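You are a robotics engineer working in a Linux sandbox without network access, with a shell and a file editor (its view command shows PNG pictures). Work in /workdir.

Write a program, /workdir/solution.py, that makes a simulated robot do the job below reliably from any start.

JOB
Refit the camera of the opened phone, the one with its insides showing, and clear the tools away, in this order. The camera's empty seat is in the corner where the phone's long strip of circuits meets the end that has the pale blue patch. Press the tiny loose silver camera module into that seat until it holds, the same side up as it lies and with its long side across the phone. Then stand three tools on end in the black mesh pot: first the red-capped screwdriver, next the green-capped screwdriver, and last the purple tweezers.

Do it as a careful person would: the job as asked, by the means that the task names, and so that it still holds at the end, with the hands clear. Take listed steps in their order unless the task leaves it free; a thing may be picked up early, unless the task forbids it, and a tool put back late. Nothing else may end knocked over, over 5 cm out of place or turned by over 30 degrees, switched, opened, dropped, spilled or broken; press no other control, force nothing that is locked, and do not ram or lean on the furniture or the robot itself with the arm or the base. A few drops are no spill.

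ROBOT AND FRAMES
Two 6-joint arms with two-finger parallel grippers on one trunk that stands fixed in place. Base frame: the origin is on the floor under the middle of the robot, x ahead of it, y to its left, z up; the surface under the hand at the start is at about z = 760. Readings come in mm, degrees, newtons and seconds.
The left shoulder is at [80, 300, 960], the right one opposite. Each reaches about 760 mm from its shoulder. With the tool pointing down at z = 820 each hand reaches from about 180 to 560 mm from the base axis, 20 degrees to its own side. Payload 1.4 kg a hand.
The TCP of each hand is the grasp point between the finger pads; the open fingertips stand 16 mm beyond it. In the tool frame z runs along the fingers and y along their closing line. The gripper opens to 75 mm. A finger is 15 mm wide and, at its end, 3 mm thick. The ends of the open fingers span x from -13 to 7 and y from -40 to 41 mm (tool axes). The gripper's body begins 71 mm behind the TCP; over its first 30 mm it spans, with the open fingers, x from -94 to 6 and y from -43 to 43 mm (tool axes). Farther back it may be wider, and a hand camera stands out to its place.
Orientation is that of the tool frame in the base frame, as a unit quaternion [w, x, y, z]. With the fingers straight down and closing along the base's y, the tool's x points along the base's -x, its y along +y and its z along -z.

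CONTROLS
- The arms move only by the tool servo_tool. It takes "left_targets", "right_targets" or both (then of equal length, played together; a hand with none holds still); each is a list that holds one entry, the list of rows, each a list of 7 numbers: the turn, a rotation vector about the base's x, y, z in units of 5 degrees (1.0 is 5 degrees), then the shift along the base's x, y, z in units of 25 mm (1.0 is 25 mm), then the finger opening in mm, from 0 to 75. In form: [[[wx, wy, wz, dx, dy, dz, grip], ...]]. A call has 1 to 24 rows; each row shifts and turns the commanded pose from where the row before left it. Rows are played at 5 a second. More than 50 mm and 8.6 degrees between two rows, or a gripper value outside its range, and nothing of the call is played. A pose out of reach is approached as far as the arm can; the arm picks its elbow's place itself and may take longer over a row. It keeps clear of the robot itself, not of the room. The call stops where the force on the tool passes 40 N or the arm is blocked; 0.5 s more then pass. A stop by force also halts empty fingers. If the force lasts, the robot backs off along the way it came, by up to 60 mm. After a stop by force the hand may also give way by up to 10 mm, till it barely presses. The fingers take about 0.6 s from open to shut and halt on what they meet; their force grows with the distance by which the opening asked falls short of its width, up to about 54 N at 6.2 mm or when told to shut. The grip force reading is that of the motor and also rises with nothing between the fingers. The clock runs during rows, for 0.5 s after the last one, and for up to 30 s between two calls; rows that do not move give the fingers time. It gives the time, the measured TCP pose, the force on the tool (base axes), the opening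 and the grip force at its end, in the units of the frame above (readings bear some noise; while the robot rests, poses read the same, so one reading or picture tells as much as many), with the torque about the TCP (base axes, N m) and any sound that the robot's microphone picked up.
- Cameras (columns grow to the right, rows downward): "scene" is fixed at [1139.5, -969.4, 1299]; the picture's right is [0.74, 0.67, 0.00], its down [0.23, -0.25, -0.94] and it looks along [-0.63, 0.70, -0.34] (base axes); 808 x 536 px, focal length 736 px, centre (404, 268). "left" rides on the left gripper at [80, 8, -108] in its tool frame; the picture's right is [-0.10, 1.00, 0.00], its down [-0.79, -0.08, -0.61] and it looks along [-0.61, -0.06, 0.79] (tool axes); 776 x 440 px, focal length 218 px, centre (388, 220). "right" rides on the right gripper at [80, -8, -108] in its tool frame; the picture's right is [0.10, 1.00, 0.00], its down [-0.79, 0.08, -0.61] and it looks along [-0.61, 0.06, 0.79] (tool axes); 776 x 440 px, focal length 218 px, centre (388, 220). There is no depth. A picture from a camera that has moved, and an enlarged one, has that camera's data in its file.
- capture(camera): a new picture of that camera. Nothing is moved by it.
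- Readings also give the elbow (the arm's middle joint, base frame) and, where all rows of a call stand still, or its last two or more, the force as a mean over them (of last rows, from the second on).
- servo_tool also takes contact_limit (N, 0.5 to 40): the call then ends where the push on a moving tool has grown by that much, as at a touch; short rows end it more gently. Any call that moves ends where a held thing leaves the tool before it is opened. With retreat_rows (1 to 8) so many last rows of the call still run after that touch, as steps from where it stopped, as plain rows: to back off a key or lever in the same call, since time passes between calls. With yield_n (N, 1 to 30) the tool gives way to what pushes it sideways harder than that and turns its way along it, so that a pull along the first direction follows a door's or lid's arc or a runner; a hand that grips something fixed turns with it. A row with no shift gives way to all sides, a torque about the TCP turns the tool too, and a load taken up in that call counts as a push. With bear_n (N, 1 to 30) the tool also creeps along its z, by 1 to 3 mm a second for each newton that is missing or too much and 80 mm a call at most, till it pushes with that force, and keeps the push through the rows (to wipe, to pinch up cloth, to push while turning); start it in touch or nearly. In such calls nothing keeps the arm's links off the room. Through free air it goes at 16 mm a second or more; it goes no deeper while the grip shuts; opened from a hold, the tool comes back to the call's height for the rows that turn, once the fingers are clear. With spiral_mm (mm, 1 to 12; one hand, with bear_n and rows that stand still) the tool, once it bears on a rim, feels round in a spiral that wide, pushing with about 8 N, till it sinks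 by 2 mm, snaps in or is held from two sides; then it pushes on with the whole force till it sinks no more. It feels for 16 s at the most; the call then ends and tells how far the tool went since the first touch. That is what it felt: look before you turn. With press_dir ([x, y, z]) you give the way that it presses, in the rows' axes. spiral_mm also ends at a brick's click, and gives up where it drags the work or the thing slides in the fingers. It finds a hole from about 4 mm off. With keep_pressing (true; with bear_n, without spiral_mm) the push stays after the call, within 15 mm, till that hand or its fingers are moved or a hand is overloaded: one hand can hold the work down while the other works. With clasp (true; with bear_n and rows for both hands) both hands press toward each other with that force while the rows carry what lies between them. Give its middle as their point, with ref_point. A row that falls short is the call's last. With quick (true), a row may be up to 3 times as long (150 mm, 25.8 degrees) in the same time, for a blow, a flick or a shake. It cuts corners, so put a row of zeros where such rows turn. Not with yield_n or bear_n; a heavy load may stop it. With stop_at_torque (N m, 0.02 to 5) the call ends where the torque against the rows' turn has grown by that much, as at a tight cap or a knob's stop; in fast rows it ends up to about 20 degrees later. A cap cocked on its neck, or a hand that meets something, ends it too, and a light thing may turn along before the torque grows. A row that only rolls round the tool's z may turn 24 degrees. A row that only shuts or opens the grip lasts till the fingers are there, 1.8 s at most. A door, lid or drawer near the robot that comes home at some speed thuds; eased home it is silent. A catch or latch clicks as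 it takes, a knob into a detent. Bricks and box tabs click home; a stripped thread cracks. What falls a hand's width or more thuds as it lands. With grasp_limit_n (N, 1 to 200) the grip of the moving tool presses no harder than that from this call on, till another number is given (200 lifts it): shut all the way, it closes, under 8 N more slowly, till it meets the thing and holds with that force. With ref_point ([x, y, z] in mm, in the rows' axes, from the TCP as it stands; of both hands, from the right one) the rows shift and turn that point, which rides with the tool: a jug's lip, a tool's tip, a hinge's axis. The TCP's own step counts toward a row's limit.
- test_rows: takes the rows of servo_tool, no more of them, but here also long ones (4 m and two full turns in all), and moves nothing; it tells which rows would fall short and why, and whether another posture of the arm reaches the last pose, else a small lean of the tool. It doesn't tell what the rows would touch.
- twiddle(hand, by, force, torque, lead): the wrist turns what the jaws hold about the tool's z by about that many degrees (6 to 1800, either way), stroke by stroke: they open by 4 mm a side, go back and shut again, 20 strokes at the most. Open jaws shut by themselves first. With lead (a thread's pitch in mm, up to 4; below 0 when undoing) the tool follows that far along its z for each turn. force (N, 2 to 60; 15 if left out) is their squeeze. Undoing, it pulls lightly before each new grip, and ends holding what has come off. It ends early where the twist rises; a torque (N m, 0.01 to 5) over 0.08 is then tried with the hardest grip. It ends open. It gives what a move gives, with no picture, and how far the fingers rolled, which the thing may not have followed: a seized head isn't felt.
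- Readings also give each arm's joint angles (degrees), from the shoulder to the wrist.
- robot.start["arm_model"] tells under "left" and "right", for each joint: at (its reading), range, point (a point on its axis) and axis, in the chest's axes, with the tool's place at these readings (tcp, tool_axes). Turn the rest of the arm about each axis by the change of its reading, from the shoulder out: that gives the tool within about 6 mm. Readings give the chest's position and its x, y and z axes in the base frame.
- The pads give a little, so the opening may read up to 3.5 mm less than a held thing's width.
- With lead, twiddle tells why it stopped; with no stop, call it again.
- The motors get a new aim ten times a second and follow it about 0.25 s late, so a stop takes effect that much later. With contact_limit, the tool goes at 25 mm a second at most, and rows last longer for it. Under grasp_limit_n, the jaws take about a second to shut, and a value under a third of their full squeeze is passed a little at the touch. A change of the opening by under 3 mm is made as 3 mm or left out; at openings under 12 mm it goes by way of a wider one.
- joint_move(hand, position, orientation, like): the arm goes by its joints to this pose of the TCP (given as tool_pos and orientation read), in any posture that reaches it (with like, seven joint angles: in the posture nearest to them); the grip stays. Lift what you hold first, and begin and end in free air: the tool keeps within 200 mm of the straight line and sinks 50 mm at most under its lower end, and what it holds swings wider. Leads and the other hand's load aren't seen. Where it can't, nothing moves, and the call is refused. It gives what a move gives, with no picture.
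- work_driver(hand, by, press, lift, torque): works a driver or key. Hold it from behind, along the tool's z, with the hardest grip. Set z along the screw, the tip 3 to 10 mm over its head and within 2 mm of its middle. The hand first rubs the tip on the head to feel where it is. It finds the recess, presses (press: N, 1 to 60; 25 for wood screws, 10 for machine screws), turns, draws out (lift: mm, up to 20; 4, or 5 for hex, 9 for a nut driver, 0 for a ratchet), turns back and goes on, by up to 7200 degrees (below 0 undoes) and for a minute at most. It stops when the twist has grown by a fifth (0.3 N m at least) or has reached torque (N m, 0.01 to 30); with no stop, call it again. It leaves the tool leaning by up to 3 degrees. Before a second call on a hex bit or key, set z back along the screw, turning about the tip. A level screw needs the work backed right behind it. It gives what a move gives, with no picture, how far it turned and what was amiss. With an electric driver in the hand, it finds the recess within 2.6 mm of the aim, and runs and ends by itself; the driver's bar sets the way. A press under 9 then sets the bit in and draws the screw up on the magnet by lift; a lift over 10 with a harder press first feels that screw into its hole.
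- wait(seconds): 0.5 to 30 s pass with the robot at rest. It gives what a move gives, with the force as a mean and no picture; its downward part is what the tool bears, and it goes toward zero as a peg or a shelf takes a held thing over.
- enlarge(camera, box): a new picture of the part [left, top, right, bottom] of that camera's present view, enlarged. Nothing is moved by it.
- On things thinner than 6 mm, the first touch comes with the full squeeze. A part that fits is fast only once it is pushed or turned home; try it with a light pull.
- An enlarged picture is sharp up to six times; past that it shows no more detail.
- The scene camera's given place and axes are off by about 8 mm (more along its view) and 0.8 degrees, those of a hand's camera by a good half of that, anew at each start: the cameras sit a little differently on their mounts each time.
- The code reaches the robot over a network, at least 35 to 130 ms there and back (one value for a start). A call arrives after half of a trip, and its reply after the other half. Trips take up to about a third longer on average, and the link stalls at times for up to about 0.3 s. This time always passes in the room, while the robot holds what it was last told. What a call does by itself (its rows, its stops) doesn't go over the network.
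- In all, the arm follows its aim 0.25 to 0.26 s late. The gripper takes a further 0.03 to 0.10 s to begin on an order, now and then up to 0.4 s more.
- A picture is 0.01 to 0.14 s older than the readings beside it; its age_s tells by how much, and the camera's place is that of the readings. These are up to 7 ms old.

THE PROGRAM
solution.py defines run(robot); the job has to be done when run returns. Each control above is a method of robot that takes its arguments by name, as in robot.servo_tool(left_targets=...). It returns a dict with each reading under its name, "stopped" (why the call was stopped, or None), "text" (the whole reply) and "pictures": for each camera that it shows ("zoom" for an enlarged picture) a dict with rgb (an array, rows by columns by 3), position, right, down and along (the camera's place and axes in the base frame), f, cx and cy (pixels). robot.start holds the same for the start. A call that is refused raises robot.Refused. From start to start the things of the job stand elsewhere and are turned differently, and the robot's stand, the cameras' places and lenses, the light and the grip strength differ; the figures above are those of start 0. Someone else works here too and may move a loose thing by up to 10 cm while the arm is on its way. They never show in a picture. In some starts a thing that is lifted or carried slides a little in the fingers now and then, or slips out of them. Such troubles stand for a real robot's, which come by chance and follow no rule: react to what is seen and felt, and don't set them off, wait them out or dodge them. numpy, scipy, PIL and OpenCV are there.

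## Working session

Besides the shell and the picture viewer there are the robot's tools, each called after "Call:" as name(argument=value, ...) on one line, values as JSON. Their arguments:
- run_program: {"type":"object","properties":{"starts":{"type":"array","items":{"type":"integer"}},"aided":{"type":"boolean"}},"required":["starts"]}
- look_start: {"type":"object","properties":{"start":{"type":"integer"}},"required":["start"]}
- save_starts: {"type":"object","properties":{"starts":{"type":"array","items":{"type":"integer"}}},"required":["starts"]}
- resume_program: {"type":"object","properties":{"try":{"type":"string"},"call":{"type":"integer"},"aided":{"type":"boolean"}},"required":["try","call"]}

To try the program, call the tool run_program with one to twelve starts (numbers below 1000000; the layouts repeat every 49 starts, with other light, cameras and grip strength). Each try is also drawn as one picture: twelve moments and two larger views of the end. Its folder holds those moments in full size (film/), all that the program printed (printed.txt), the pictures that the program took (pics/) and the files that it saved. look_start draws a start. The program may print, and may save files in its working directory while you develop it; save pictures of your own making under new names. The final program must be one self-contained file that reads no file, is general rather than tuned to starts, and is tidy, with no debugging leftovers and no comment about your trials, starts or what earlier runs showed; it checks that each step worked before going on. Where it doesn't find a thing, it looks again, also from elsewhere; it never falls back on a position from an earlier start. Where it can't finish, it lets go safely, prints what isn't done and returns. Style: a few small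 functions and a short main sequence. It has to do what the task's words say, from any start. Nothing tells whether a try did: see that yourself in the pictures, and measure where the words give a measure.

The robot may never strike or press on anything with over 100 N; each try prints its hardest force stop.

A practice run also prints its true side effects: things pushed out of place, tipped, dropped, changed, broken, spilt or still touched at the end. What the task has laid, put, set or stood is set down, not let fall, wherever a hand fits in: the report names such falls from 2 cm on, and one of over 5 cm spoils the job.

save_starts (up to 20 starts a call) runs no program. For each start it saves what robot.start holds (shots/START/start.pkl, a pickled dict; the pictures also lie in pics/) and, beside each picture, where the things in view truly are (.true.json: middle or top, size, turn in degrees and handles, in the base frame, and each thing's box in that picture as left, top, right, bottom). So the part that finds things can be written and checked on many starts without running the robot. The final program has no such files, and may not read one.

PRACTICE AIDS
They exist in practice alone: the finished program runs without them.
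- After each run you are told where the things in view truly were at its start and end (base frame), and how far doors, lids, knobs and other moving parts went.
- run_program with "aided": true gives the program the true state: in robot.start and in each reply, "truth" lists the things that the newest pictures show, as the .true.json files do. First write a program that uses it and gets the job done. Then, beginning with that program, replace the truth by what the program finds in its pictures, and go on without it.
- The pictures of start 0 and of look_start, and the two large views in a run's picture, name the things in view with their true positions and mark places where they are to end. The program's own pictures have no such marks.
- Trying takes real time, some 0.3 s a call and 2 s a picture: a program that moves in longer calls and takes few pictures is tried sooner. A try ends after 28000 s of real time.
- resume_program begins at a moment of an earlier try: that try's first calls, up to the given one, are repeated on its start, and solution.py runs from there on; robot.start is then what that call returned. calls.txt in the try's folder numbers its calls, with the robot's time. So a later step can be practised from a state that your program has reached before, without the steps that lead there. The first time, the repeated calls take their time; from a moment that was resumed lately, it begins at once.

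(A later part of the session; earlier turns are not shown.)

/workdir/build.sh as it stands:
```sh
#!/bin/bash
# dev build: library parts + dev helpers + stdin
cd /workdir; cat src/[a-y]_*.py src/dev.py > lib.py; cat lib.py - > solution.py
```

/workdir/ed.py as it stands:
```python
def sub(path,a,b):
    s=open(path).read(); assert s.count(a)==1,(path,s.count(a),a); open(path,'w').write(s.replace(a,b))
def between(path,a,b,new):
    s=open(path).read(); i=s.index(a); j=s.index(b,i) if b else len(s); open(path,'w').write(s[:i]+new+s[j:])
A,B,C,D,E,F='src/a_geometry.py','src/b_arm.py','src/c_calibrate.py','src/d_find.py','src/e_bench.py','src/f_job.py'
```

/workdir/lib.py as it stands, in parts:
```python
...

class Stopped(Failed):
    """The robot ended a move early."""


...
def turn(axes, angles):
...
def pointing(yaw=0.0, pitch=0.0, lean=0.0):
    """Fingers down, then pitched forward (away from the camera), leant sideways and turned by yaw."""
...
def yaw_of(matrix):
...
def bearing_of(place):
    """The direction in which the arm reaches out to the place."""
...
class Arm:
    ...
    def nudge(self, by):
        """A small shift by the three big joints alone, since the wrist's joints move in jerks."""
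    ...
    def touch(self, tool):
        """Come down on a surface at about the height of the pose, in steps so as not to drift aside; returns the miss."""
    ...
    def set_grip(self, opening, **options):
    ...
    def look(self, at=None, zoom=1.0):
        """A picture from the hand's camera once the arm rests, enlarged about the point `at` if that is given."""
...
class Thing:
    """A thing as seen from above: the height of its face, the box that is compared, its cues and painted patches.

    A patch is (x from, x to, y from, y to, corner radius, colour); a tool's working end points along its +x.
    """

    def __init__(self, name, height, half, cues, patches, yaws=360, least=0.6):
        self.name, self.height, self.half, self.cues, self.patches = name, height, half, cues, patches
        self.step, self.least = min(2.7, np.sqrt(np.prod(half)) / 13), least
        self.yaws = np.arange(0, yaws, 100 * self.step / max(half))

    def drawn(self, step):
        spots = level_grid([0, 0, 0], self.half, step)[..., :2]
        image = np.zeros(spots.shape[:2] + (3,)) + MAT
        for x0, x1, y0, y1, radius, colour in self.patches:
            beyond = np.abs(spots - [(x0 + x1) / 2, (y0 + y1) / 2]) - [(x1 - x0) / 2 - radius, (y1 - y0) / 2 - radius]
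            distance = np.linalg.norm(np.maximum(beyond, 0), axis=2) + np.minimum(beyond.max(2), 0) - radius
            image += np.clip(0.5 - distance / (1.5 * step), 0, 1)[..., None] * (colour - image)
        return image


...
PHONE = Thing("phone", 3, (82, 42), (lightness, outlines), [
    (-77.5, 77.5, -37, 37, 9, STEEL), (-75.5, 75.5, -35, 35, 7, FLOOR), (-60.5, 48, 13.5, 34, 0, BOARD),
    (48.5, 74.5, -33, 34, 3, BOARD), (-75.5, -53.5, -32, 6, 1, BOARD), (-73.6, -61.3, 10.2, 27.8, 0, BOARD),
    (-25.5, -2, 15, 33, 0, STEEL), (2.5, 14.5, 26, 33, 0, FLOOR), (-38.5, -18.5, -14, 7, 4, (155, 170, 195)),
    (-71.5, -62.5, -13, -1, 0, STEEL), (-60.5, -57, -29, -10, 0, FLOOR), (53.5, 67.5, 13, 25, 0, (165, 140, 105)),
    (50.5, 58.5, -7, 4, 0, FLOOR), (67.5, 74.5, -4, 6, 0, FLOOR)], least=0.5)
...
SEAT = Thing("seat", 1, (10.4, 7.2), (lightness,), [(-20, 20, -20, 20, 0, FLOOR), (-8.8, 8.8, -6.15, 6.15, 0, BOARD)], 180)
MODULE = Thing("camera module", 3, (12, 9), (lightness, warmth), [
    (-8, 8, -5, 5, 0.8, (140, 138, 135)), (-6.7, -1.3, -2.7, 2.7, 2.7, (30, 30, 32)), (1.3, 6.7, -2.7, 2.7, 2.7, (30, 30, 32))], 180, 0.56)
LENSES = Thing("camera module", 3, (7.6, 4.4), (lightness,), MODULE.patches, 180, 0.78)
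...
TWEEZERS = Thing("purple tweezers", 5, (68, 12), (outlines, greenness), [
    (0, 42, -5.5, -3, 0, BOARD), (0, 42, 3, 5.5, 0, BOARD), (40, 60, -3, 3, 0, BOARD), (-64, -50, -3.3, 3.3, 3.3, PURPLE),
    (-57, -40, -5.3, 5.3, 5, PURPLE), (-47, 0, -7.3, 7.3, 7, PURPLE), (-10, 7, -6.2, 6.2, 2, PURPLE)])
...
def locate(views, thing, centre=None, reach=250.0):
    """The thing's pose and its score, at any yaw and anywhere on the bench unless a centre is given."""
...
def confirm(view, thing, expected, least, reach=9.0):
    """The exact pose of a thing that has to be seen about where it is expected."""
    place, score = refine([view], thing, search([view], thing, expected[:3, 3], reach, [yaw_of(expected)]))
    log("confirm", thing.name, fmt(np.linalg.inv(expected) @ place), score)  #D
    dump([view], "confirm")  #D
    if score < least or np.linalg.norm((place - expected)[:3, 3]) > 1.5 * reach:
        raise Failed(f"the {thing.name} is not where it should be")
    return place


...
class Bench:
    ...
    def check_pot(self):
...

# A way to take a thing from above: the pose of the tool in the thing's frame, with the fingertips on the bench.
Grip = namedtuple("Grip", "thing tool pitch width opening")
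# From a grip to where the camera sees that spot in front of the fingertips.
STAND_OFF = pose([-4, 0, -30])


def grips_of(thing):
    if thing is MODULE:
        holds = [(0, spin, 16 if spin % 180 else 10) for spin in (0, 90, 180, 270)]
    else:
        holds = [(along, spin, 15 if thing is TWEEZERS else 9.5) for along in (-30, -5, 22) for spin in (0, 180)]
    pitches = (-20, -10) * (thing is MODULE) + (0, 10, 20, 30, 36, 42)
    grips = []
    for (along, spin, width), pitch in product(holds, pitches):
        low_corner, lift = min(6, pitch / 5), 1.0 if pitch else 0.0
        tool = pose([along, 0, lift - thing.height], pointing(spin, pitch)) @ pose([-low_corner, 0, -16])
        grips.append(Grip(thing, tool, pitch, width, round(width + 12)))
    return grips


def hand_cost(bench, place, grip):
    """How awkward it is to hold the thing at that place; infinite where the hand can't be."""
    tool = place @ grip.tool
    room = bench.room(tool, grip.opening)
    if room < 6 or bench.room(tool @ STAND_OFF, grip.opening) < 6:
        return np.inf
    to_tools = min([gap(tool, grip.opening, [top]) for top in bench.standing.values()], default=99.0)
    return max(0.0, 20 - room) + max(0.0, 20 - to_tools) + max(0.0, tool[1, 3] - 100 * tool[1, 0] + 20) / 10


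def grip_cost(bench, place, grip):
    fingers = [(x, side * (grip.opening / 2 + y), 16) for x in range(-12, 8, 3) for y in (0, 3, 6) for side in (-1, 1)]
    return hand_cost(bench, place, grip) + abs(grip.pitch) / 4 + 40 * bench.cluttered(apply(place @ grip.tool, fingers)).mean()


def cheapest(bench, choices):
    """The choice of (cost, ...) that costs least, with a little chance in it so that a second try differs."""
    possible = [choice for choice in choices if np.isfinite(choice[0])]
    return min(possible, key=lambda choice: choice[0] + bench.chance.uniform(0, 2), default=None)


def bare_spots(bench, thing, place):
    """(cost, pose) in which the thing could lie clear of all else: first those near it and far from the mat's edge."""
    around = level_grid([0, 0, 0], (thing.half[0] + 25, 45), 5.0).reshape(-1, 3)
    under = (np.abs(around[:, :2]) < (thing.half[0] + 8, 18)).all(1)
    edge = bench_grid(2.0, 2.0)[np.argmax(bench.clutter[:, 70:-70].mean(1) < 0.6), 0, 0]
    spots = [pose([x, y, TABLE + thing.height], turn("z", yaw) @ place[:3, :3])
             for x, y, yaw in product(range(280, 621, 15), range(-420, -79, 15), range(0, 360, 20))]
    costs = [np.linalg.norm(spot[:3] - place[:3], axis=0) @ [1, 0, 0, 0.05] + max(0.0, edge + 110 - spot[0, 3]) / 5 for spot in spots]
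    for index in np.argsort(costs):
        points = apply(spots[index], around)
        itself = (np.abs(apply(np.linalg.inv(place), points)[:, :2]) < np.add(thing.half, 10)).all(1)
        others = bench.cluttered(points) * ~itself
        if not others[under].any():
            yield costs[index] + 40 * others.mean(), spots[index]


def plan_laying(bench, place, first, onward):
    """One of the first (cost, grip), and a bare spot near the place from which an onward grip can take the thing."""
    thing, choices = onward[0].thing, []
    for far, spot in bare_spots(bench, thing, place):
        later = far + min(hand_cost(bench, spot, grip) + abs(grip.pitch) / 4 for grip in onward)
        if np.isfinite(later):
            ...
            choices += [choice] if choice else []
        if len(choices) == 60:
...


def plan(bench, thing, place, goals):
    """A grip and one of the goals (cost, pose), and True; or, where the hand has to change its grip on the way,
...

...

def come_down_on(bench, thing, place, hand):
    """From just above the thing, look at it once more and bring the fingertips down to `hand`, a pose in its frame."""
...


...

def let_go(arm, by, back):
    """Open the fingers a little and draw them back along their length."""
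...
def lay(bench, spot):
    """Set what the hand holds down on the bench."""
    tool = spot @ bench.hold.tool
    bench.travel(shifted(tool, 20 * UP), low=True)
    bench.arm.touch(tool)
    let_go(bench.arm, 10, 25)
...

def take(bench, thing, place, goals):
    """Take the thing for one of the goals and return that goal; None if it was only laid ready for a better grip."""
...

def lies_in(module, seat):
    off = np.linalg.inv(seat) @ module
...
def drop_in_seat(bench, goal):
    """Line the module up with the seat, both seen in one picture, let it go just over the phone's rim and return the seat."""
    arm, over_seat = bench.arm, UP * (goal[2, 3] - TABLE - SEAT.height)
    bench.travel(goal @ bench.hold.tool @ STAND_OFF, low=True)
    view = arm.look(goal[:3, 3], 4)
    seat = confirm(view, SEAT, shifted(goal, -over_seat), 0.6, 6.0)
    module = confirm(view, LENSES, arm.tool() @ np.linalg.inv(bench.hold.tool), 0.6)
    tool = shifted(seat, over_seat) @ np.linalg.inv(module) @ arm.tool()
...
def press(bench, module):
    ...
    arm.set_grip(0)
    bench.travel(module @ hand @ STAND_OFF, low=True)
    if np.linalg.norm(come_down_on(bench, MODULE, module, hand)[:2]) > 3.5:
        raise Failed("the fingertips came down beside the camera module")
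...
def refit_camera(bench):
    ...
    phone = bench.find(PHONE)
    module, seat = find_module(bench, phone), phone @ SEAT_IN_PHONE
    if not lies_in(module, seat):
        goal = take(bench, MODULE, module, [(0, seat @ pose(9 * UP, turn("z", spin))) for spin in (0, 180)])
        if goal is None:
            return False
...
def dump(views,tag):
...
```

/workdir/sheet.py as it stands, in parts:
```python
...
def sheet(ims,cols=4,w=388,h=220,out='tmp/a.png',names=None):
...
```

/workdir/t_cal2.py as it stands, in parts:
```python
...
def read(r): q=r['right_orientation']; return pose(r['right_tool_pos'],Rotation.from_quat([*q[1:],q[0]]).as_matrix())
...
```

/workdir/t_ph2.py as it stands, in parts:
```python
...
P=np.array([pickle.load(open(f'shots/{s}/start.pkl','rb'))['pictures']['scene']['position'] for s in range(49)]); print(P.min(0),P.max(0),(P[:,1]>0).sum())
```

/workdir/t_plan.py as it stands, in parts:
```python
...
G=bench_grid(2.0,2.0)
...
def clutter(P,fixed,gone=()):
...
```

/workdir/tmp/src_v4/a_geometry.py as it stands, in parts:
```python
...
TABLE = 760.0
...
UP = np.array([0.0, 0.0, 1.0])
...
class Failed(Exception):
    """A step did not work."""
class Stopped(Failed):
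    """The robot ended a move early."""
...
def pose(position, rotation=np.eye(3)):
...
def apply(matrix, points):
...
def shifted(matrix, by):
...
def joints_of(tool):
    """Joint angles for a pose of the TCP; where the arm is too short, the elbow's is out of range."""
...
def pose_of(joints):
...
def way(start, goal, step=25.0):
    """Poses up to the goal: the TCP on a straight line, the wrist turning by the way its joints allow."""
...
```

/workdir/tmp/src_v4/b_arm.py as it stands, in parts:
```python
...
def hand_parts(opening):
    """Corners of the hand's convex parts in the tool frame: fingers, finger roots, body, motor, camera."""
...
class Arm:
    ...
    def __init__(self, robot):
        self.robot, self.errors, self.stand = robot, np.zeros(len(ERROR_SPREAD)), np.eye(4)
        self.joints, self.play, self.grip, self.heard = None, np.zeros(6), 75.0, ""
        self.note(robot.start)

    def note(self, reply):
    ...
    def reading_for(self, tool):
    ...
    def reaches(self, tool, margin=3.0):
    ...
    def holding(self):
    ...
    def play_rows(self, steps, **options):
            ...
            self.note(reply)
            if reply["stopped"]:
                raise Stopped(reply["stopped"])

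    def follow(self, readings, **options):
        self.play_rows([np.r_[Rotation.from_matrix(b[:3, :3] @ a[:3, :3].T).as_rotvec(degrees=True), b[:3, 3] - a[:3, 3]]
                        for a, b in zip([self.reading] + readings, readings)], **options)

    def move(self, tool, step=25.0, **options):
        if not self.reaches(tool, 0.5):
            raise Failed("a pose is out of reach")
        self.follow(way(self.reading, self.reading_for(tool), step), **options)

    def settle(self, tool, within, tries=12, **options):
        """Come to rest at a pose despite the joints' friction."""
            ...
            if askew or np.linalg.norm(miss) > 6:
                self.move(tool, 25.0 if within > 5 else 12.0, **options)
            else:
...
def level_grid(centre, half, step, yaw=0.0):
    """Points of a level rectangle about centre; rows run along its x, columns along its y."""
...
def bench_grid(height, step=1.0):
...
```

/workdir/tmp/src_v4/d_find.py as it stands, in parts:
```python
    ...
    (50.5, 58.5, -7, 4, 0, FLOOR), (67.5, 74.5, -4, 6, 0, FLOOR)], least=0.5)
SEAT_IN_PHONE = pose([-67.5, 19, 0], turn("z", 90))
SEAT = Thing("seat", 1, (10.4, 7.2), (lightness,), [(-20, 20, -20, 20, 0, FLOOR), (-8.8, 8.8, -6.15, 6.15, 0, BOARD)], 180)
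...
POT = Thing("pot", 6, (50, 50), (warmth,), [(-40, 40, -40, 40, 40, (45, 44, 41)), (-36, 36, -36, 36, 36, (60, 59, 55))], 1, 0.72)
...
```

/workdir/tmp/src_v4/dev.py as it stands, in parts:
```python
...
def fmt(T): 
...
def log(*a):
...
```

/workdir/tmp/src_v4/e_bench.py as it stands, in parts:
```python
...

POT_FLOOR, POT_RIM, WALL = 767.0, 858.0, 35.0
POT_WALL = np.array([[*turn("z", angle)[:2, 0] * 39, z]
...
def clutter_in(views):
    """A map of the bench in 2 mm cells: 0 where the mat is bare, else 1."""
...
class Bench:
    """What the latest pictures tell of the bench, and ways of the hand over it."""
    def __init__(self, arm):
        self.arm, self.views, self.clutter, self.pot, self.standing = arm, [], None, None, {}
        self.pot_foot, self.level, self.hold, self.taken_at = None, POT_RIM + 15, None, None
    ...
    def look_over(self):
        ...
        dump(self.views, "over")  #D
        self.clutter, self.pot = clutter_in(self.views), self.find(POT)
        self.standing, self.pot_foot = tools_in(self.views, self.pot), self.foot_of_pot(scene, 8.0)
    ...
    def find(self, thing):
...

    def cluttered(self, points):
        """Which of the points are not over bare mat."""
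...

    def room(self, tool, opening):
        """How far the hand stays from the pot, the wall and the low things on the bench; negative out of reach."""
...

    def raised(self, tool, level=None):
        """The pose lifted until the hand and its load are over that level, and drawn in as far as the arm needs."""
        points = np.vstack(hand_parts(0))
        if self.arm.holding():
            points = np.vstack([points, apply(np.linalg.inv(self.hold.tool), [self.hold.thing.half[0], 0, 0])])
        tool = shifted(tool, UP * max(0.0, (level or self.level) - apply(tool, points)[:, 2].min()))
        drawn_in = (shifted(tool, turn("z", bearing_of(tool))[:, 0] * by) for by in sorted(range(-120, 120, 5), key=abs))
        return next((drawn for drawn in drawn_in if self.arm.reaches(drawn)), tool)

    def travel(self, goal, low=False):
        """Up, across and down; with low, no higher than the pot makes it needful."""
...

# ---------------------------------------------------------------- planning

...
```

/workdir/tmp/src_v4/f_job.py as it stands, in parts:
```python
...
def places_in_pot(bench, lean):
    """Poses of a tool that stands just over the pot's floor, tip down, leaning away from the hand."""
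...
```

View /workdir/tmp/a.png

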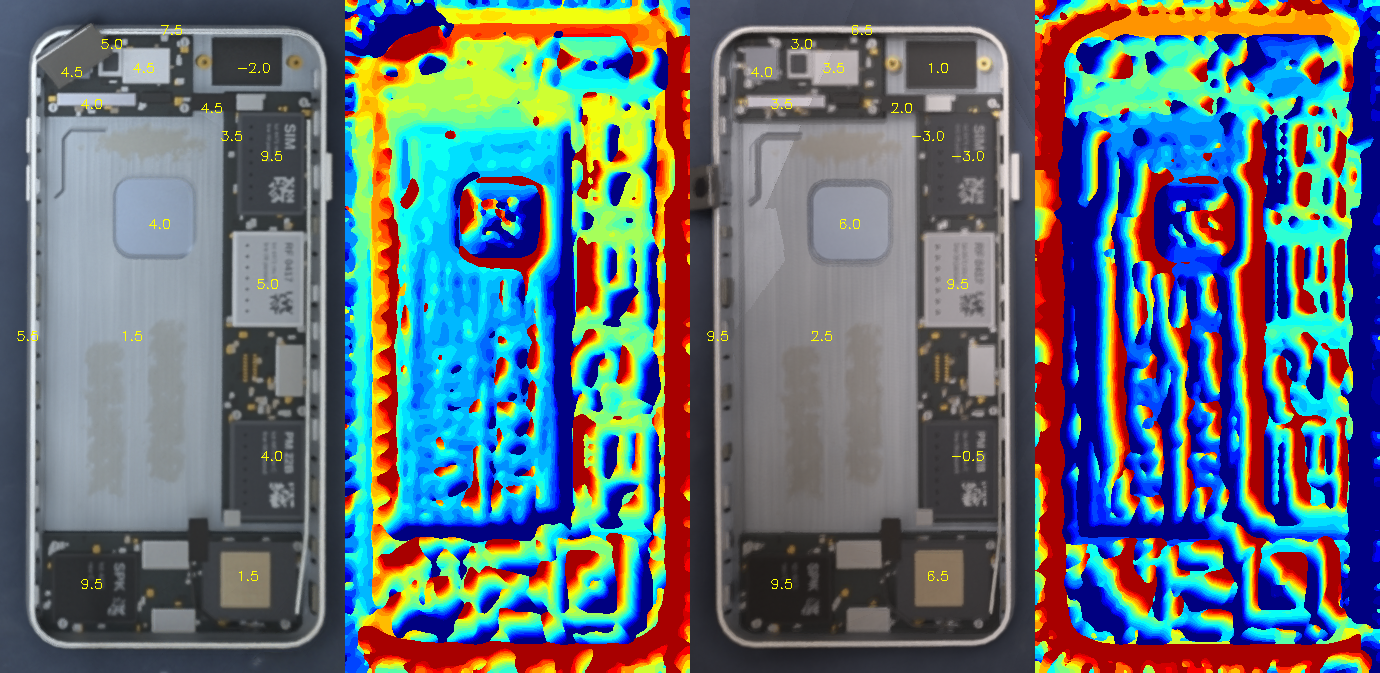

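```bash
cd /workdir; cat > tmp/e1.py <<'EOF'
from ed import *
# --- arm
sub(B,'''            if reply["stopped"]:
                raise Stopped(reply["stopped"])
''','''            if reply["stopped"]:
                self.note(self.robot.wait(seconds=1.0))
                self.stopped_at = self.tool()
                raise Stopped(reply["stopped"])
''')
sub(B,'''        self.joints, self.play, self.grip, self.heard = None, np.zeros(6), 75.0, ""
''','''        self.joints, self.play, self.grip, self.heard, self.stopped_at = None, np.zeros(6), 75.0, "", None
''')
sub(B,'''    def move(self, tool, step=25.0, **options):
        if not self.reaches(tool, 0.5):
            raise Failed("a pose is out of reach")
        self.follow(way(self.reading, self.reading_for(tool), step), **options)
''','''    def move(self, *tools, step=25.0, **options):
        """Go through the poses without a stop."""
        if not all(self.reaches(tool, 0.5) for tool in tools):
            raise Failed("a pose is out of reach")
        stops = [self.reading, *map(self.reading_for, tools)]
        self.follow([on_way for start, goal in zip(stops, stops[1:]) for on_way in way(start, goal, step)], **options)
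''')
sub(B,'self.move(tool, 25.0 if within > 5 else 12.0, **options)','self.move(tool, step=25.0 if within > 5 else 12.0, **options)')
# --- finder
sub(D,'''SEAT_IN_PHONE =''','''# How high the phone's outline, rim, floor and boards stand: (x from, x to, y from, y to, height).
PHONE_RELIEF = [(-84, 84, -44, 44, 1), (-78, 78, -38, 38, 7), (-74, 74, -34, 34, 1.5), (-59, 74, 13, 34, 4.5),
                (48, 74, -34, 34, 4.5), (-74, -53, -34, 8, 4.5)]
SEAT_IN_PHONE =''')
# --- bench
sub(E,'POT_FLOOR, POT_RIM, WALL = 767.0, 858.0, 35.0','POT_FLOOR, POT_RIM, WALL, CLUTTER = 767.0, 858.0, 35.0, 22.0')
sub(E,'self.arm, self.views, self.clutter, self.pot, self.standing = arm, [], None, None, {}','self.arm, self.views, self.heights, self.pot, self.standing = arm, [], None, None, {}')
sub(E,'self.clutter, self.pot = clutter_in(self.views), self.find(POT)','self.heights, self.pot = np.float32(CLUTTER * clutter_in(self.views)), self.find(POT)')
between(E,'    def cluttered(self, points):','    def room(','''    def mark(self, place, relief):
        """Note the heights of rectangles (x from, x to, y from, y to, height) about the place."""
        x, y, _ = np.moveaxis(apply(np.linalg.inv(place), bench_grid(2.0, 2.0)), -1, 0)
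        for x0, x1, y0, y1, height in relief:
            self.heights[(x0 < x) & (x < x1) & (y0 < y) & (y < y1)] = height

    def height_at(self, points, within=0):
        """How high things may stand over the mat at these points, or within that distance of them."""
        heights = cv2.dilate(self.heights, cv2.getStructuringElement(cv2.MORPH_ELLIPSE, (within + 1, within + 1)))
        cells = np.round((points[..., :2] - bench_grid(2.0, 2.0)[0, 0, :2]) / 2).astype(int).clip(0, np.array(heights.shape) - 1)
        return heights[cells[..., 0], cells[..., 1]]

''')
between(E,'    def travel(self, goal, low=False):','# ---------------------------------------------------------------- planning','''    def travel(self, goal):
        """Up, across and down, high over all things."""
        for stop in (self.raised(self.arm.tool()), self.raised(goal), goal):
            self.arm.settle(stop, 7.0, 3)

    def routes(self, start, goal):
        """Curved ways between two poses; first those that are short and lead most over bare mat."""
        share = np.linspace(0, 1, 25)[:, None]
        bends = self.chance.normal(0, 1, (2, 1500, 1, 3)) * np.linspace(0, 110, 1500)[:, None, None] * [1, 1, 0]
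        curves = (1 - share) * (start[:3, 3] + 3 * share * (1 - share) * bends[0]) + share * (goal[:3, 3] + 3 * share * (1 - share) * bends[1])
        costs = (np.linalg.norm(np.diff(curves, axis=1), axis=2) * (1 + 3 * np.sqrt(self.height_at(curves[:, 1:], 10)))).sum(1)
        first, last = joints_of(start), joints_of(goal)
        for curve in curves[np.argsort(costs)[np.unique(np.geomspace(1, 700, 30).astype(int)) - 1]]:
            for turned in (1.3 * share, 3 * share, 3 * share - 2):
                yield [pose(spot, pose_of(first + part * (last - first))[:3, :3]) for spot, part in zip(curve, turned.clip(0, 1))]

    def is_free(self, route):
        """Whether the hand and its load clear the pot and all else along the route."""
        thing = self.hold.thing
        load = apply(np.linalg.inv(self.hold.tool), level_grid(-thing.height * UP, np.subtract(thing.half, 4), 8.0))
        swept = np.array([apply(tool, load) for tool in route])
        return ((swept[..., 2] > TABLE + self.height_at(swept, 10) + 3).all()
                and np.linalg.norm(swept[..., :2] - self.pot[:2, 3], axis=-1).min() > 48
                and all(self.room(tool, round(self.arm.opening)) > 5 for tool in route[::-1]))

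    def carry(self, goal):
        """Bring the load over the goal as close to the bench as the things on it allow, so that it can't fall far."""
        for level in TABLE + np.array([15, 28, 45, 70]):
            up, over = self.raised(self.arm.tool(), level), self.raised(goal, level)
            route = self.is_free([up, over]) and next(filter(self.is_free, self.routes(up, over)), None)
            if route:
                log("carry", level, fmt(goal), "via", route[8][:2, 3], route[16][:2, 3])  #D
                self.arm.settle(up, 1.5, 4)
                return self.arm.move(*route[2::2])
        log("carry high")  #D
        self.travel(self.raised(goal))


''')
between(E,'    def raised(','        drawn_in =','''    def raised(self, tool, level=None):
        """The pose lifted until the hand and its load are over that level, and drawn in as far as the arm needs."""
        points = np.vstack(hand_parts(0))
        if self.arm.holding():
            thing = self.hold.thing
            load = apply(np.linalg.inv(self.hold.tool), [thing.half[0] - 4, 0, -thing.height])
            points = np.vstack([points, load]) if level is None else load[None]
        tool = shifted(tool, UP * max(0.0, (level or self.level) - apply(tool, points)[:, 2].min()))
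''')
EOF
python tmp/e1.py; sed -n '/def raised/,/def travel/p' src/e_bench.py
```

```text
    def raised(self, tool, level=None):
        """The pose lifted until the hand and its load are over that level, and drawn in as far as the arm needs."""
        points = np.vstack(hand_parts(0))
        if self.arm.holding():
            thing = self.hold.thing
            load = apply(np.linalg.inv(self.hold.tool), [thing.half[0] - 4, 0, -thing.height])
            points = np.vstack([points, load]) if level is None else load[None]
        tool = shifted(tool, UP * max(0.0, (level or self.level) - apply(tool, points)[:, 2].min()))
        drawn_in = (shifted(tool, turn("z", bearing_of(tool))[:, 0] * by) for by in sorted(range(-120, 120, 5), key=abs))
        return next((drawn for drawn in drawn_in if self.arm.reaches(drawn)), tool)

    def travel(self, goal):
```

```bash
cd /workdir; cat > tmp/e2.py <<'EOF'
from ed import *
between(D,'''# How high the phone's outline''','SEAT_IN_PHONE =','''PHONE.relief = [(-84, 84, -44, 44, 1), (-78, 78, -38, 38, 7), (-74, 74, -34, 34, 1.5), (-59, 74, 13, 34, 4.5),
                (48, 74, -34, 34, 4.5), (-74, -53, -34, 8, 4.5)]
''')
sub(D,'''    A patch is (x from, x to, y from, y to, corner radius, colour); a tool's working end points along its +x.
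''','''    A patch is (x from, x to, y from, y to, corner radius, colour); a tool's working end points along its +x.
    The relief tells by such rectangles how high the thing stands in the fingers' way.
''')
sub(D,'''        self.yaws = np.arange(0, yaws, 100 * self.step / max(half))
''','''        self.yaws = np.arange(0, yaws, 100 * self.step / max(half))
        self.relief = [(-half[0] - 3, half[0] + 3, -half[1] - 2, half[1] + 2, 1)]
''')
between(E,'    def mark(self','    def height_at(','''    def mark(self, thing, place):
        """Put the relief of a thing that was found on the map of heights."""
        x, y, _ = np.moveaxis(apply(np.linalg.inv(place), bench_grid(2.0, 2.0)), -1, 0)
        unmarked = self.heights % CLUTTER == 0
        for x0, x1, y0, y1, height in thing.relief:
            self.heights[unmarked & (x0 < x) & (x < x1) & (y0 < y) & (y < y1)] = height

''')
between(E,'    def raised(','        tool = shifted(tool, UP * max','''    def load(self):
        """Points of the held thing's underside, in the tool frame."""
        thing = self.hold.thing
        return apply(np.linalg.inv(self.hold.tool), level_grid(-thing.height * UP, np.subtract(thing.half, 4), 8.0)).reshape(-1, 3)

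    def raised(self, tool, level=None):
        """The pose lifted until the hand and its load are over that level, and drawn in as far as the arm needs."""
        points = np.vstack(hand_parts(0) + ([self.load()] if self.arm.holding() else []))
''')
between(E,'        first, last = joints_of(start), joints_of(goal)','    def carry(','''        spin, by_joints = yaw_of(goal @ np.linalg.inv(start)), (joints_of(goal) - joints_of(start)) @ [1, 0, 0, 0, 0, -1]
        spin += 360 * round((by_joints - spin) / 360)
        for curve in curves[np.argsort(costs)[np.unique(np.geomspace(1, 700, 30).astype(int)) - 1]]:
            for turned in np.clip([1.3 * share, 3 * share, 3 * share - 2], 0, 1)[..., 0]:
                yield [pose(spot, turn("z", (part - 1) * spin) @ goal[:3, :3]) for spot, part in zip(curve, turned)]

    def is_free(self, route):
        """Whether the hand and its load clear the pot and all else along the route."""
        load = self.load()
        swept = np.array([apply(tool, load) for tool in route])
        return ((swept[..., 2] > TABLE + self.height_at(swept, 10) + 3).all()
                and np.linalg.norm(swept[..., :2] - self.pot[:2, 3], axis=-1).min() > 48
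                and all(self.room(tool, round(self.arm.opening)) > 5 for tool in route[::2] + route[1::2]))

''')
between(E,'# A way to take a thing from above','def hand_cost(','''# A way to take a thing from above: the pose of the tool in the thing's frame, with the fingertips on the bench.
Grip = namedtuple("Grip", "thing tool along pitch width opening cost")
# From a grip to where the camera sees that spot in front of the fingertips.
STAND_OFF = pose([-4, 0, -30])


def grips_of(thing, flat=True):
    """All ways to take the thing; a module that doesn't lie flat on the mat is also taken off its middle."""
    if thing is MODULE:
        holds = [(along, spin, 16 if spin % 180 else 10) for along in ((0,) if flat else (0, -6, 6)) for spin in (0, 90, 180, 270)]
    else:
        holds = [(along, spin, 15 if thing is TWEEZERS else 9.5) for along in (-30, -5, 22) for spin in (0, 180)]
    pitches = (-20, -10) * (thing is MODULE) + (0, 10, 20, 30, 36, 42)
    grips = []
    for (along, spin, width), pitch in product(holds, pitches):
        low_corner, lift = min(6, pitch / 5), 1.0 if pitch else 0.0
        tool = pose(turn("z", spin % 180) @ [along, 0, lift - thing.height], pointing(spin, pitch)) @ pose([-low_corner, 0, -16])
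        cost = abs(pitch) / 4 + (0 if flat else abs(along) / 2 + (16 - width))
        grips.append(Grip(thing, tool, along, pitch, width, round(width + (12 if flat else 8)), cost))
    return grips


''')
between(E,'def grip_cost(','def cheapest(','''def grip_cost(bench, place, grip):
    """The cost of taking the thing there, which grows where the fingers may land on something higher than it lies on."""
    fingers = [(x, side * (grip.opening / 2 + y), 16) for x in range(-12, 8, 3) for y in (0, 3, 6) for side in (-1, 1)]
    ledges = bench.height_at(apply(place @ grip.tool, fingers)) - (place[2, 3] - TABLE - grip.thing.height)
    return hand_cost(bench, place, grip) + grip.cost + 40 * np.clip(ledges / 2 - 0.5, 0, 1).mean()


''')
sub(E,'np.argmax(bench.clutter[:, 70:-70].mean(1) < 0.6)','np.argmax((bench.heights[:, 70:-70] > 0).mean(1) < 0.6)')
between(E,'        points = apply(spots[index], around)','def plan_laying(','''        heights = bench.height_at(apply(spots[index], around))
        if heights[under].max() <= 1:
            yield costs[index] + 40 * heights.clip(0, 1).mean(), spots[index]


''')
sub(E,'hand_cost(bench, spot, grip) + abs(grip.pitch) / 4 for grip in onward','hand_cost(bench, spot, grip) + grip.cost for grip in onward')
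between(E,'def plan(bench',None,'''def plan(bench, thing, place, goals, flat):
    """A grip and one of the goals (cost, pose), and True; or, where the hand has to change its grip on the way,
    a grip and a spot to lay the thing on, and False."""
    ends = [cheapest(bench, [(cost + hand_cost(bench, goal, grip), grip, goal) for cost, goal in goals])
            for grip in grips_of(thing) if grip.pitch <= (10 if thing is MODULE else 20)]
    ends = sorted((end for end in ends if end), key=lambda end: end[0] + end[1].cost)
    if not ends:
        raise Failed(f"the hand can't bring the {thing.name} to its place")
    direct = cheapest(bench, [(cost + grip_cost(bench, place, grip), grip, goal) for cost, grip, goal in ends])
    if direct and flat:
        return *direct[1:], True
    first = [(cost + bench.chance.uniform(0, 2 if flat else 8), grip) for grip in grips_of(thing, flat)
             if np.isfinite(cost := grip_cost(bench, place, grip))]
    first.sort(key=lambda choice: choice[0])
    log("plan", thing.name, "first", [(round(c), g.along, g.width) for c, g in first[:8]])  #D
    return *plan_laying(bench, place, first[:30], [grip for _, grip, _ in ends[:4]]), False


''')
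between(F,'def come_down_on(','def let_go(','''def sight(arm, thing, place, hand):
    """The thing's exact pose, seen from just above `hand`, a pose in its frame."""
    arm.settle(place @ hand @ STAND_OFF, 3.0, 4)
    if thing is MODULE:
        return confirm(arm.look(place[:3, 3], 5), LENSES, place, 0.6)
    return confirm(arm.look(place[:3, 3], 1.4), thing, place, 0.45)


def pick(bench, place, grip):
    """Shut the fingers on the thing with their tips on the bench."""
    arm, thing, small = bench.arm, grip.thing, grip.thing is MODULE
    arm.set_grip(grip.opening)
    bench.travel(bench.raised(place @ grip.tool @ STAND_OFF))
    bench.check_pot()
    with suppress(Unseen if small else ()):
        place = sight(arm, thing, place, grip.tool)
    higher = arm.touch(place @ grip.tool)[2]
    if higher > 10:
        raise Failed(f"a finger landed on something beside the {thing.name}")
    bench.hold, bench.taken_at = grip._replace(tool=shifted(grip.tool, higher * UP)), place
    t0 = arm.tool()  #D
    arm.nudge(5 * UP)
    arm.set_grip(0, grasp_limit_n=20 if small else 40)
    log("shut", arm.tool()[:3, 3] - t0[:3, 3], arm.opening)  #D
    if not arm.holding() or arm.opening > grip.width + 3:
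        dump([arm.look(place[:3, 3], 6 if small else 2)], "missed")  #D
        let_go(arm, 12, 25)
        raise Failed(f"the fingers missed the {thing.name}")
    bench.check_pot()


''')
sub(F,'    bench.travel(shifted(tool, 20 * UP), low=True)\n','    bench.carry(tool)\n')
between(F,'def take(','def lies_in(','''def take(bench, thing, place, goals, flat=True):
    """Take the thing for one of the goals and return that goal; None if it was only laid ready for a better grip."""
    bench.mark(thing, place)
    grip, goal, direct = plan(bench, thing, place, goals, flat)
    log("grip", fmt(grip.tool), grip[2:-1], "goal", fmt(goal), direct)  #D
    pick(bench, place, grip)
    return goal if direct else lay(bench, goal)


# ---------------------------------------------------------------- the camera module

def find_module(bench, phone):
    """The module, and whether it lies flat on the bare mat; elsewhere it is sought by closer looks."""
    module, score = locate(bench.views, MODULE)
    log("find module", fmt(module), score)  #D
    if score > MODULE.least and bench.height_at(module[:3, 3], 8) % CLUTTER == 0:
        return module, True
    for spot in (phone @ SEAT_IN_PHONE, bench.arm.stopped_at, module, phone, bench.taken_at):
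        if spot is not None:
            centre = np.r_[spot[:2, 3], TABLE + 5]
            bench.travel(bench.raised(pose(centre, pointing(bearing_of(spot) + bench.chance.uniform(-60, 60)))))
            view = bench.arm.look(centre, 3)
            dump([view], "seek")  #D
            found, score = locate([view], LENSES, centre, 70)
            log("seek module", fmt(found), score)  #D
            if score > LENSES.least:
                ground = (bench.height_at(level_grid(found[:3, 3], (7, 4), 1.0, yaw_of(found))) % CLUTTER).mean()
                return locate([view], LENSES, np.r_[found[:2, 3], TABLE + ground + MODULE.height], 6)[0], False
    raise Failed("the camera module is not to be seen")


''')
between(F,'    arm, over_seat = bench.arm','    view = arm.look(goal','''    arm, over_seat = bench.arm, UP * (goal[2, 3] - TABLE - SEAT.height)
    beside = bench.raised(goal @ bench.hold.tool @ pose([-12, 0, -4]), TABLE + 15)
    bench.carry(beside)
    arm.settle(beside, 2.5, 4)
''')
sub(F,'''    bench.travel(module @ hand @ STAND_OFF, low=True)
    if np.linalg.norm(come_down_on(bench, MODULE, module, hand)[:2]) > 3.5:''','''    bench.travel(module @ hand @ STAND_OFF)
    if np.linalg.norm(arm.touch(sight(arm, MODULE, module, hand) @ hand)[:2]) > 3.5:''')
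between(F,'    module, seat = find_module','        if goal is None:','''    bench.mark(PHONE, phone)
    (module, flat), seat = find_module(bench, phone), phone @ SEAT_IN_PHONE
    if not lies_in(module, seat):
        goal = take(bench, MODULE, module, [(0, seat @ pose(9 * UP, turn("z", spin))) for spin in (0, 180)], flat)
''')
sub(A,'''class Stopped(Failed):''','''class Unseen(Failed):
    """A picture does not show what it should."""


class Stopped(Failed):''')
sub(D,'raise Failed(f"the {thing.name} is not where it should be")','raise Unseen(f"the {thing.name} is not where it should be")')
EOF
python tmp/e2.py; ./build.sh </dev/null; cat t_plan.py; python -c "
from lib import *
for y in (-40,0,40): print(joints_of(pose([450,-300,800],pointing(y))))"
```

```text
from lib import *
import lib
from tools_truth import truth
arm,V,D=load_views('tmp/cal0.pkl'); arm.errors=arm.errors*0; arm.stand=np.eye(4); arm.grip=0; arm.opening=5
G=bench_grid(2.0,2.0)
def boxmask(c,yaw,hx,hy):
    l=apply(np.linalg.inv(pose([*c[:2],762],turn('z',yaw))),G); return (np.abs(l[...,0])<hx)&(np.abs(l[...,1])<hy)
def scene(s):
    T=truth(s); m=T['camera module']['centre']; dx,dy=m[0]-440,m[1]+170
    P={PHONE:pose([*T['opened phone']['centre'][:2],763],turn('z',T['opened phone']['yaw'])),MODULE:pose([*m[:2],763],turn('z',8)),
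       RED:pose([382+dx,-267+dy,767],turn('z',-173)),GREEN:pose([386+dx,-310+dy,767],turn('z',-173)),
       TWEEZERS:pose([*T['purple tweezers']['centre'][:2],765],turn('z',T['purple tweezers']['yaw'])),POT:pose([*T['pen pot']['centre'][:2],766])}
    fixed=(G[...,0]<243+dx)|(G[...,0]>700+dx)|boxmask([461+dx,-494+dy],-3,120,82)|boxmask([530+dx,-368+dy],0,55,55)|boxmask([443+dx,-325+dy],26,58,8)|boxmask([363+dx,-310+dy],42,45,10)|boxmask([410+dx,30+dy],0,80,80)
    return P,fixed
def clutter(P,fixed,gone=()):
    c=fixed.copy()
    for t,p in P.items():
        if t not in gone: c|=boxmask(p[:3,3],yaw_of(p),*{PHONE:(80,40),MODULE:(10,7),POT:(42,42)}.get(t,(65,9)))
    return np.uint8(c)
def test(s,P,fixed,things):
    b=Bench(arm); b.pot=P[POT]; o=[]; gone=[]
    for th,lean in things:
        b.clutter=clutter(P,fixed,gone); place=P[th]; r=''
        seat=P[PHONE]@SEAT_IN_PHONE
        goals=[(0,seat@pose(9*UP,turn('z',sp))) for sp in (0,180)] if th is MODULE else places_in_pot(b,lean)
        try:
            for k in range(3):
                g,goal,direct=plan(b,th,place,goals)
                r+='%s(a%d w%d p%d c%d)'%('D' if direct else 'R',g.tool[0,3],g.width,g.pitch,grip_cost(b,place,g))
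                if direct:
                    if th is not MODULE:
                        b.hold=g; a=b.raised(goal@g.tool); d=np.linalg.norm((a-goal@g.tool)[:2,3]); b.level=912
                        if d>1 or not arm.reaches(a): r+=' DRAWN%d'%d
                    break
                r+='[%d e%d]'%(np.linalg.norm((goal-place)[:2,3]),goal[0,3]-(P[MODULE][0,3]-197))
                place=goal
            if th is MODULE:
                ch=cheapest(b,[(hand_cost(b,seat,g._replace(opening=0))+abs(g.pitch),g) for g in grips_of(MODULE) if g.width==10]); r+=' press p%d'%ch[1].pitch if ch else ' NOPRESS'
        except Failed as e: r+='FAIL '+str(e)
        o.append(r); gone.append(th)
    print(s,' | '.join(o),flush=True)
if __name__=='__main__':
    for s in eval(sys.argv[1]):
        P,fixed=scene(s); test(s,P,fixed,[(MODULE,0),(RED,40),(GREEN,-40),(TWEEZERS,0)])
[-3.82 42.77 87.69 49.54 90.   36.18]
[ 0.   44.69 84.23 51.08 90.    0.  ]
[  3.82  42.77  87.69  49.54  90.   -36.18]
```

```bash
cd /workdir; python - <<'EOF'
s=open('t_plan.py').read()
i=s.index('def test(');j=s.index("if __name__")
s=s[:i]+'''class FakeArm(Arm):
    def __init__(s): s.errors=arm.errors; s.stand=np.eye(4); s.grip=0; s.opening=12; s.T=None; s.path=[]
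    def tool(s): return s.T
    def settle(s,t,*a,**k): s.T=t; s.path.append(t)
    def move(s,*t,**k): s.T=t[-1]; s.path+=t
def test(s,P,fixed,things,draw=None):
    a=FakeArm(); b=Bench(a); b.pot=P[POT]; o=[]; gone=[]; im=None
    for th,lean in things:
        place=P[th]; r=''; t0=time.time()
        seat=P[PHONE]@SEAT_IN_PHONE
        goals=[(0,seat@pose(9*UP,turn('z',sp))) for sp in (0,180)] if th is MODULE else places_in_pot(b,lean)
        try:
            for k in range(3):
                b.heights=np.float32(CLUTTER*clutter({**P,th:place},fixed,gone))
                if th is MODULE:
                    b.mark(PHONE,P[PHONE])
                    if b.height_at(place[:3,3],8)%CLUTTER: r+='NOTFLAT'
                b.mark(th,place)
                if im is None: im=cv2.resize(np.uint8(np.sqrt(b.heights)*40),None,fx=2,fy=2,interpolation=0)
                g,goal,direct=plan(b,th,place,goals,True); b.hold=g
                r+='%s(a%d w%d p%d c%d)'%('D' if direct else 'R',g.along,g.width,g.pitch,grip_cost(b,place,g))
                if not direct or th is MODULE:
                    a.T=place@g.tool; a.path=[]; t=goal@g.tool
                    b.carry(b.raised(t@pose([-12,0,-4]),TABLE+15) if direct else t)
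                    pts=np.array([(p@np.linalg.inv(g.tool))[:3,3] for p in a.path]); r+='L%d'%(pts[:,2].max()-th.height-760)
                    if th is MODULE: cv2.polylines(im,[np.int32(pts[:,1::-1]-G[0,0,1::-1])],False,255,2)
                if direct:
                    if th is not MODULE:
                        u=b.raised(goal@g.tool); d=np.linalg.norm((u-goal@g.tool)[:2,3]); b.level=912
                        if d>1 or not a.reaches(u): r+=' DRAWN%d'%d
                    break
                place=goal
        except Failed as e: r+='FAIL '+str(e)
        o.append(r+(' %ds'%(time.time()-t0) if time.time()-t0>15 else '')); gone.append(th)
    cv2.imwrite('tmp/route%02d.png'%s,im[30:500,170:560][::-1,::-1])
    print(s,' | '.join(o),flush=True)
'''+s[j:]
open('t_plan.py','w').write(s)
EOF
nproc; for k in 0 1 2 3; do (OMP_NUM_THREADS=1 python t_plan.py "range($k,49,4)" > tmp/plan$k.txt 2>&1 &) ; done; sleep 240; cat tmp/plan[0-3].txt | sort -n | sed -e 's/D(a-30 w9 p[0-9]* c[0-9])/./g' -e 's/D(a-30 w15 p[0-9]* c[0-9])/./' | cut -c1-170
```

```text
2
0 D(a0 w16 p-10 c10)L28 | R(a22 w9 p0 c0)L28. | . | .
1 D(a0 w16 p-10 c15)L15 | R(a22 w9 p0 c0)L28. | D(a-30 w9 p0 c10) | R(a22 w15 p36 c17)L28.
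2 R(a0 w16 p-20 c15)L15D(a0 w16 p0 c0)L45 | R(a22 w9 p0 c0)L28. | . | R(a22 w15 p30 c9)L28.
3 R(a0 w10 p36 c16)L15D(a0 w10 p0 c0)L28 | . | . | R(a22 w15 p36 c9)L28.
4 D(a0 w16 p-20 c11)L15 | R(a22 w9 p0 c0)L28. | . | .
5 D(a0 w16 p-20 c6)L28 | . | . | R(a22 w15 p36 c9)L28.
6 D(a0 w16 p-10 c2)L15 | . | . | R(a-30 w15 p36 c22)L152.
7 D(a0 w16 p0 c1)L15 | . | . | .
8 D(a0 w16 p0 c0)L15 | . | . | R(a22 w15 p30 c8)L28.
9 D(a0 w16 p0 c5)L15 | . | . | R(a22 w15 p10 c6)L28.
10 D(a0 w16 p-20 c14)L113 | R(a22 w9 p0 c0)L28. | . | .
11 D(a0 w16 p-10 c2)L15 | . | . | D(a-30 w15 p0 c14)
12 R(a0 w10 p36 c19)L15D(a0 w16 p0 c0)L15 | D(a-30 w9 p10 c13) | . | R(a22 w15 p30 c8)L28.
13 D(a0 w16 p0 c0)L15 | . | . | .
14 D(a0 w16 p-10 c14)L28 | D(a-30 w9 p10 c13) | . | R(a22 w15 p36 c9)L28.
15 D(a0 w16 p0 c0)L28 | . | . | R(a22 w15 p36 c11)L45.
16 D(a0 w16 p-10 c4)L15 | . | . | R(a22 w15 p0 c4)L28.
17 D(a0 w16 p0 c12)L28 | . | . | R(a22 w15 p10 c6)L28.
18 D(a0 w16 p0 c12)L15 | . | . | R(a22 w15 p30 c8)L28.
19 R(a0 w10 p36 c10)L15D(a0 w10 p0 c0)L15 | . | . | R(a22 w15 p30 c8)L28.
20 D(a0 w16 p0 c0)L15 | D(a-30 w9 p10 c14) | D(a-30 w9 p10 c13) | .
21 R(a0 w16 p-20 c9)L15D(a0 w10 p0 c0)L15 | . | . | R(a-30 w15 p20 c5)L15.
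22 R(a0 w10 p36 c18)L15D(a0 w10 p0 c0)L28 | . | . | R(a22 w15 p10 c6)L28.
23 D(a0 w16 p-20 c6)L113 | R(a22 w9 p0 c0)L28. | . | R(a22 w15 p36 c19)L28.
24 D(a0 w16 p0 c0)L15 | . | . | R(a22 w15 p30 c8)L28.
25 D(a0 w16 p0 c2)L15 | . | . | R(a22 w15 p10 c6)L28.
26 D(a0 w16 p0 c0)L15 | . | . | R(a22 w15 p10 c6)L28.
27 D(a0 w16 p-20 c6)L15 | . | . | R(a22 w15 p36 c9)L28.
28 R(a0 w16 p-10 c9)L15D(a0 w10 p0 c0)L15 | D(a-30 w9 p10 c14) | . | .
29 D(a0 w16 p-20 c8)L15 | . | . | R(a22 w15 p10 c6)L28.
30 D(a0 w16 p-10 c13)L15 | D(a-30 w9 p10 c14) | . | R(a22 w15 p36 c9)L28.
31 D(a0 w16 p-20 c16)L28 | R(a22 w9 p0 c0)L113. | . | R(a22 w15 p36 c9)L28.
32 R(a0 w10 p36 c20)L15D(a0 w10 p0 c0)L15 | D(a-30 w9 p10 c12) | . | R(a22 w15 p20 c7)L152.
33 D(a0 w16 p-20 c14)L15 | R(a22 w9 p0 c0)L28. | . | R(a22 w15 p36 c11)L28.
34 D(a0 w16 p0 c1)L15 | D(a-30 w9 p10 c13) | . | R(a22 w15 p42 c21)L152.
35 D(a0 w16 p10 c14)L28 | . | . | R(a22 w15 p30 c8)L28.
36 D(a0 w16 p-10 c12)L15 | . | . | R(a-30 w15 p20 c6)L45.
37 R(a0 w16 p-20 c13)L15D(a0 w16 p0 c0)L15 | R(a22 w9 p0 c0)L28. | . | R(a22 w15 p36 c9)L45.
38 D(a0 w16 p0 c0)L15 | . | . | R(a22 w15 p10 c6)L28.
39 R(a0 w16 p-20 c14)L15D(a0 w10 p0 c1)L45 | R(a22 w9 p0 c0)L28. | . | R(a22 w15 p36 c13)L28.
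40 D(a0 w16 p0 c0)L15 | . | . | .
41 D(a0 w16 p-10 c2)L15 | D(a-30 w9 p10 c12) | . | R(a22 w15 p36 c20)L152.
42 D(a0 w16 p10 c2)L28 | . | . | R(a22 w15 p36 c9)L28.
43 D(a0 w16 p-10 c3)L15 | . | . | R(a22 w15 p36 c9)L28.
44 R(a0 w10 p36 c22)L15D(a0 w10 p0 c0)L45 | R(a22 w9 p0 c0)L28. | . | R(a22 w15 p30 c8)L28.
45 D(a0 w16 p0 c8)L15 | . | . | R(a22 w15 p30 c8)L28.
46 D(a0 w16 p-20 c18)L15 | . | . | R(a22 w15 p0 c4)L45.
47 D(a0 w16 p10 c8)L15 | . | . | .
48 D(a0 w16 p0 c1)L15 | . | . | .
```

```bash
cd /workdir; python - <<'EOF'
import cv2
from sheet import sheet
S=[0,2,3,5,10,14,15,17,22,23,31,35,39,42,44,1,11,12]
sheet([cv2.imread('tmp/route%02d.png'%s) for s in S],6,234,282,names=[str(s) for s in S])
EOF
```

```text
(no output)
```

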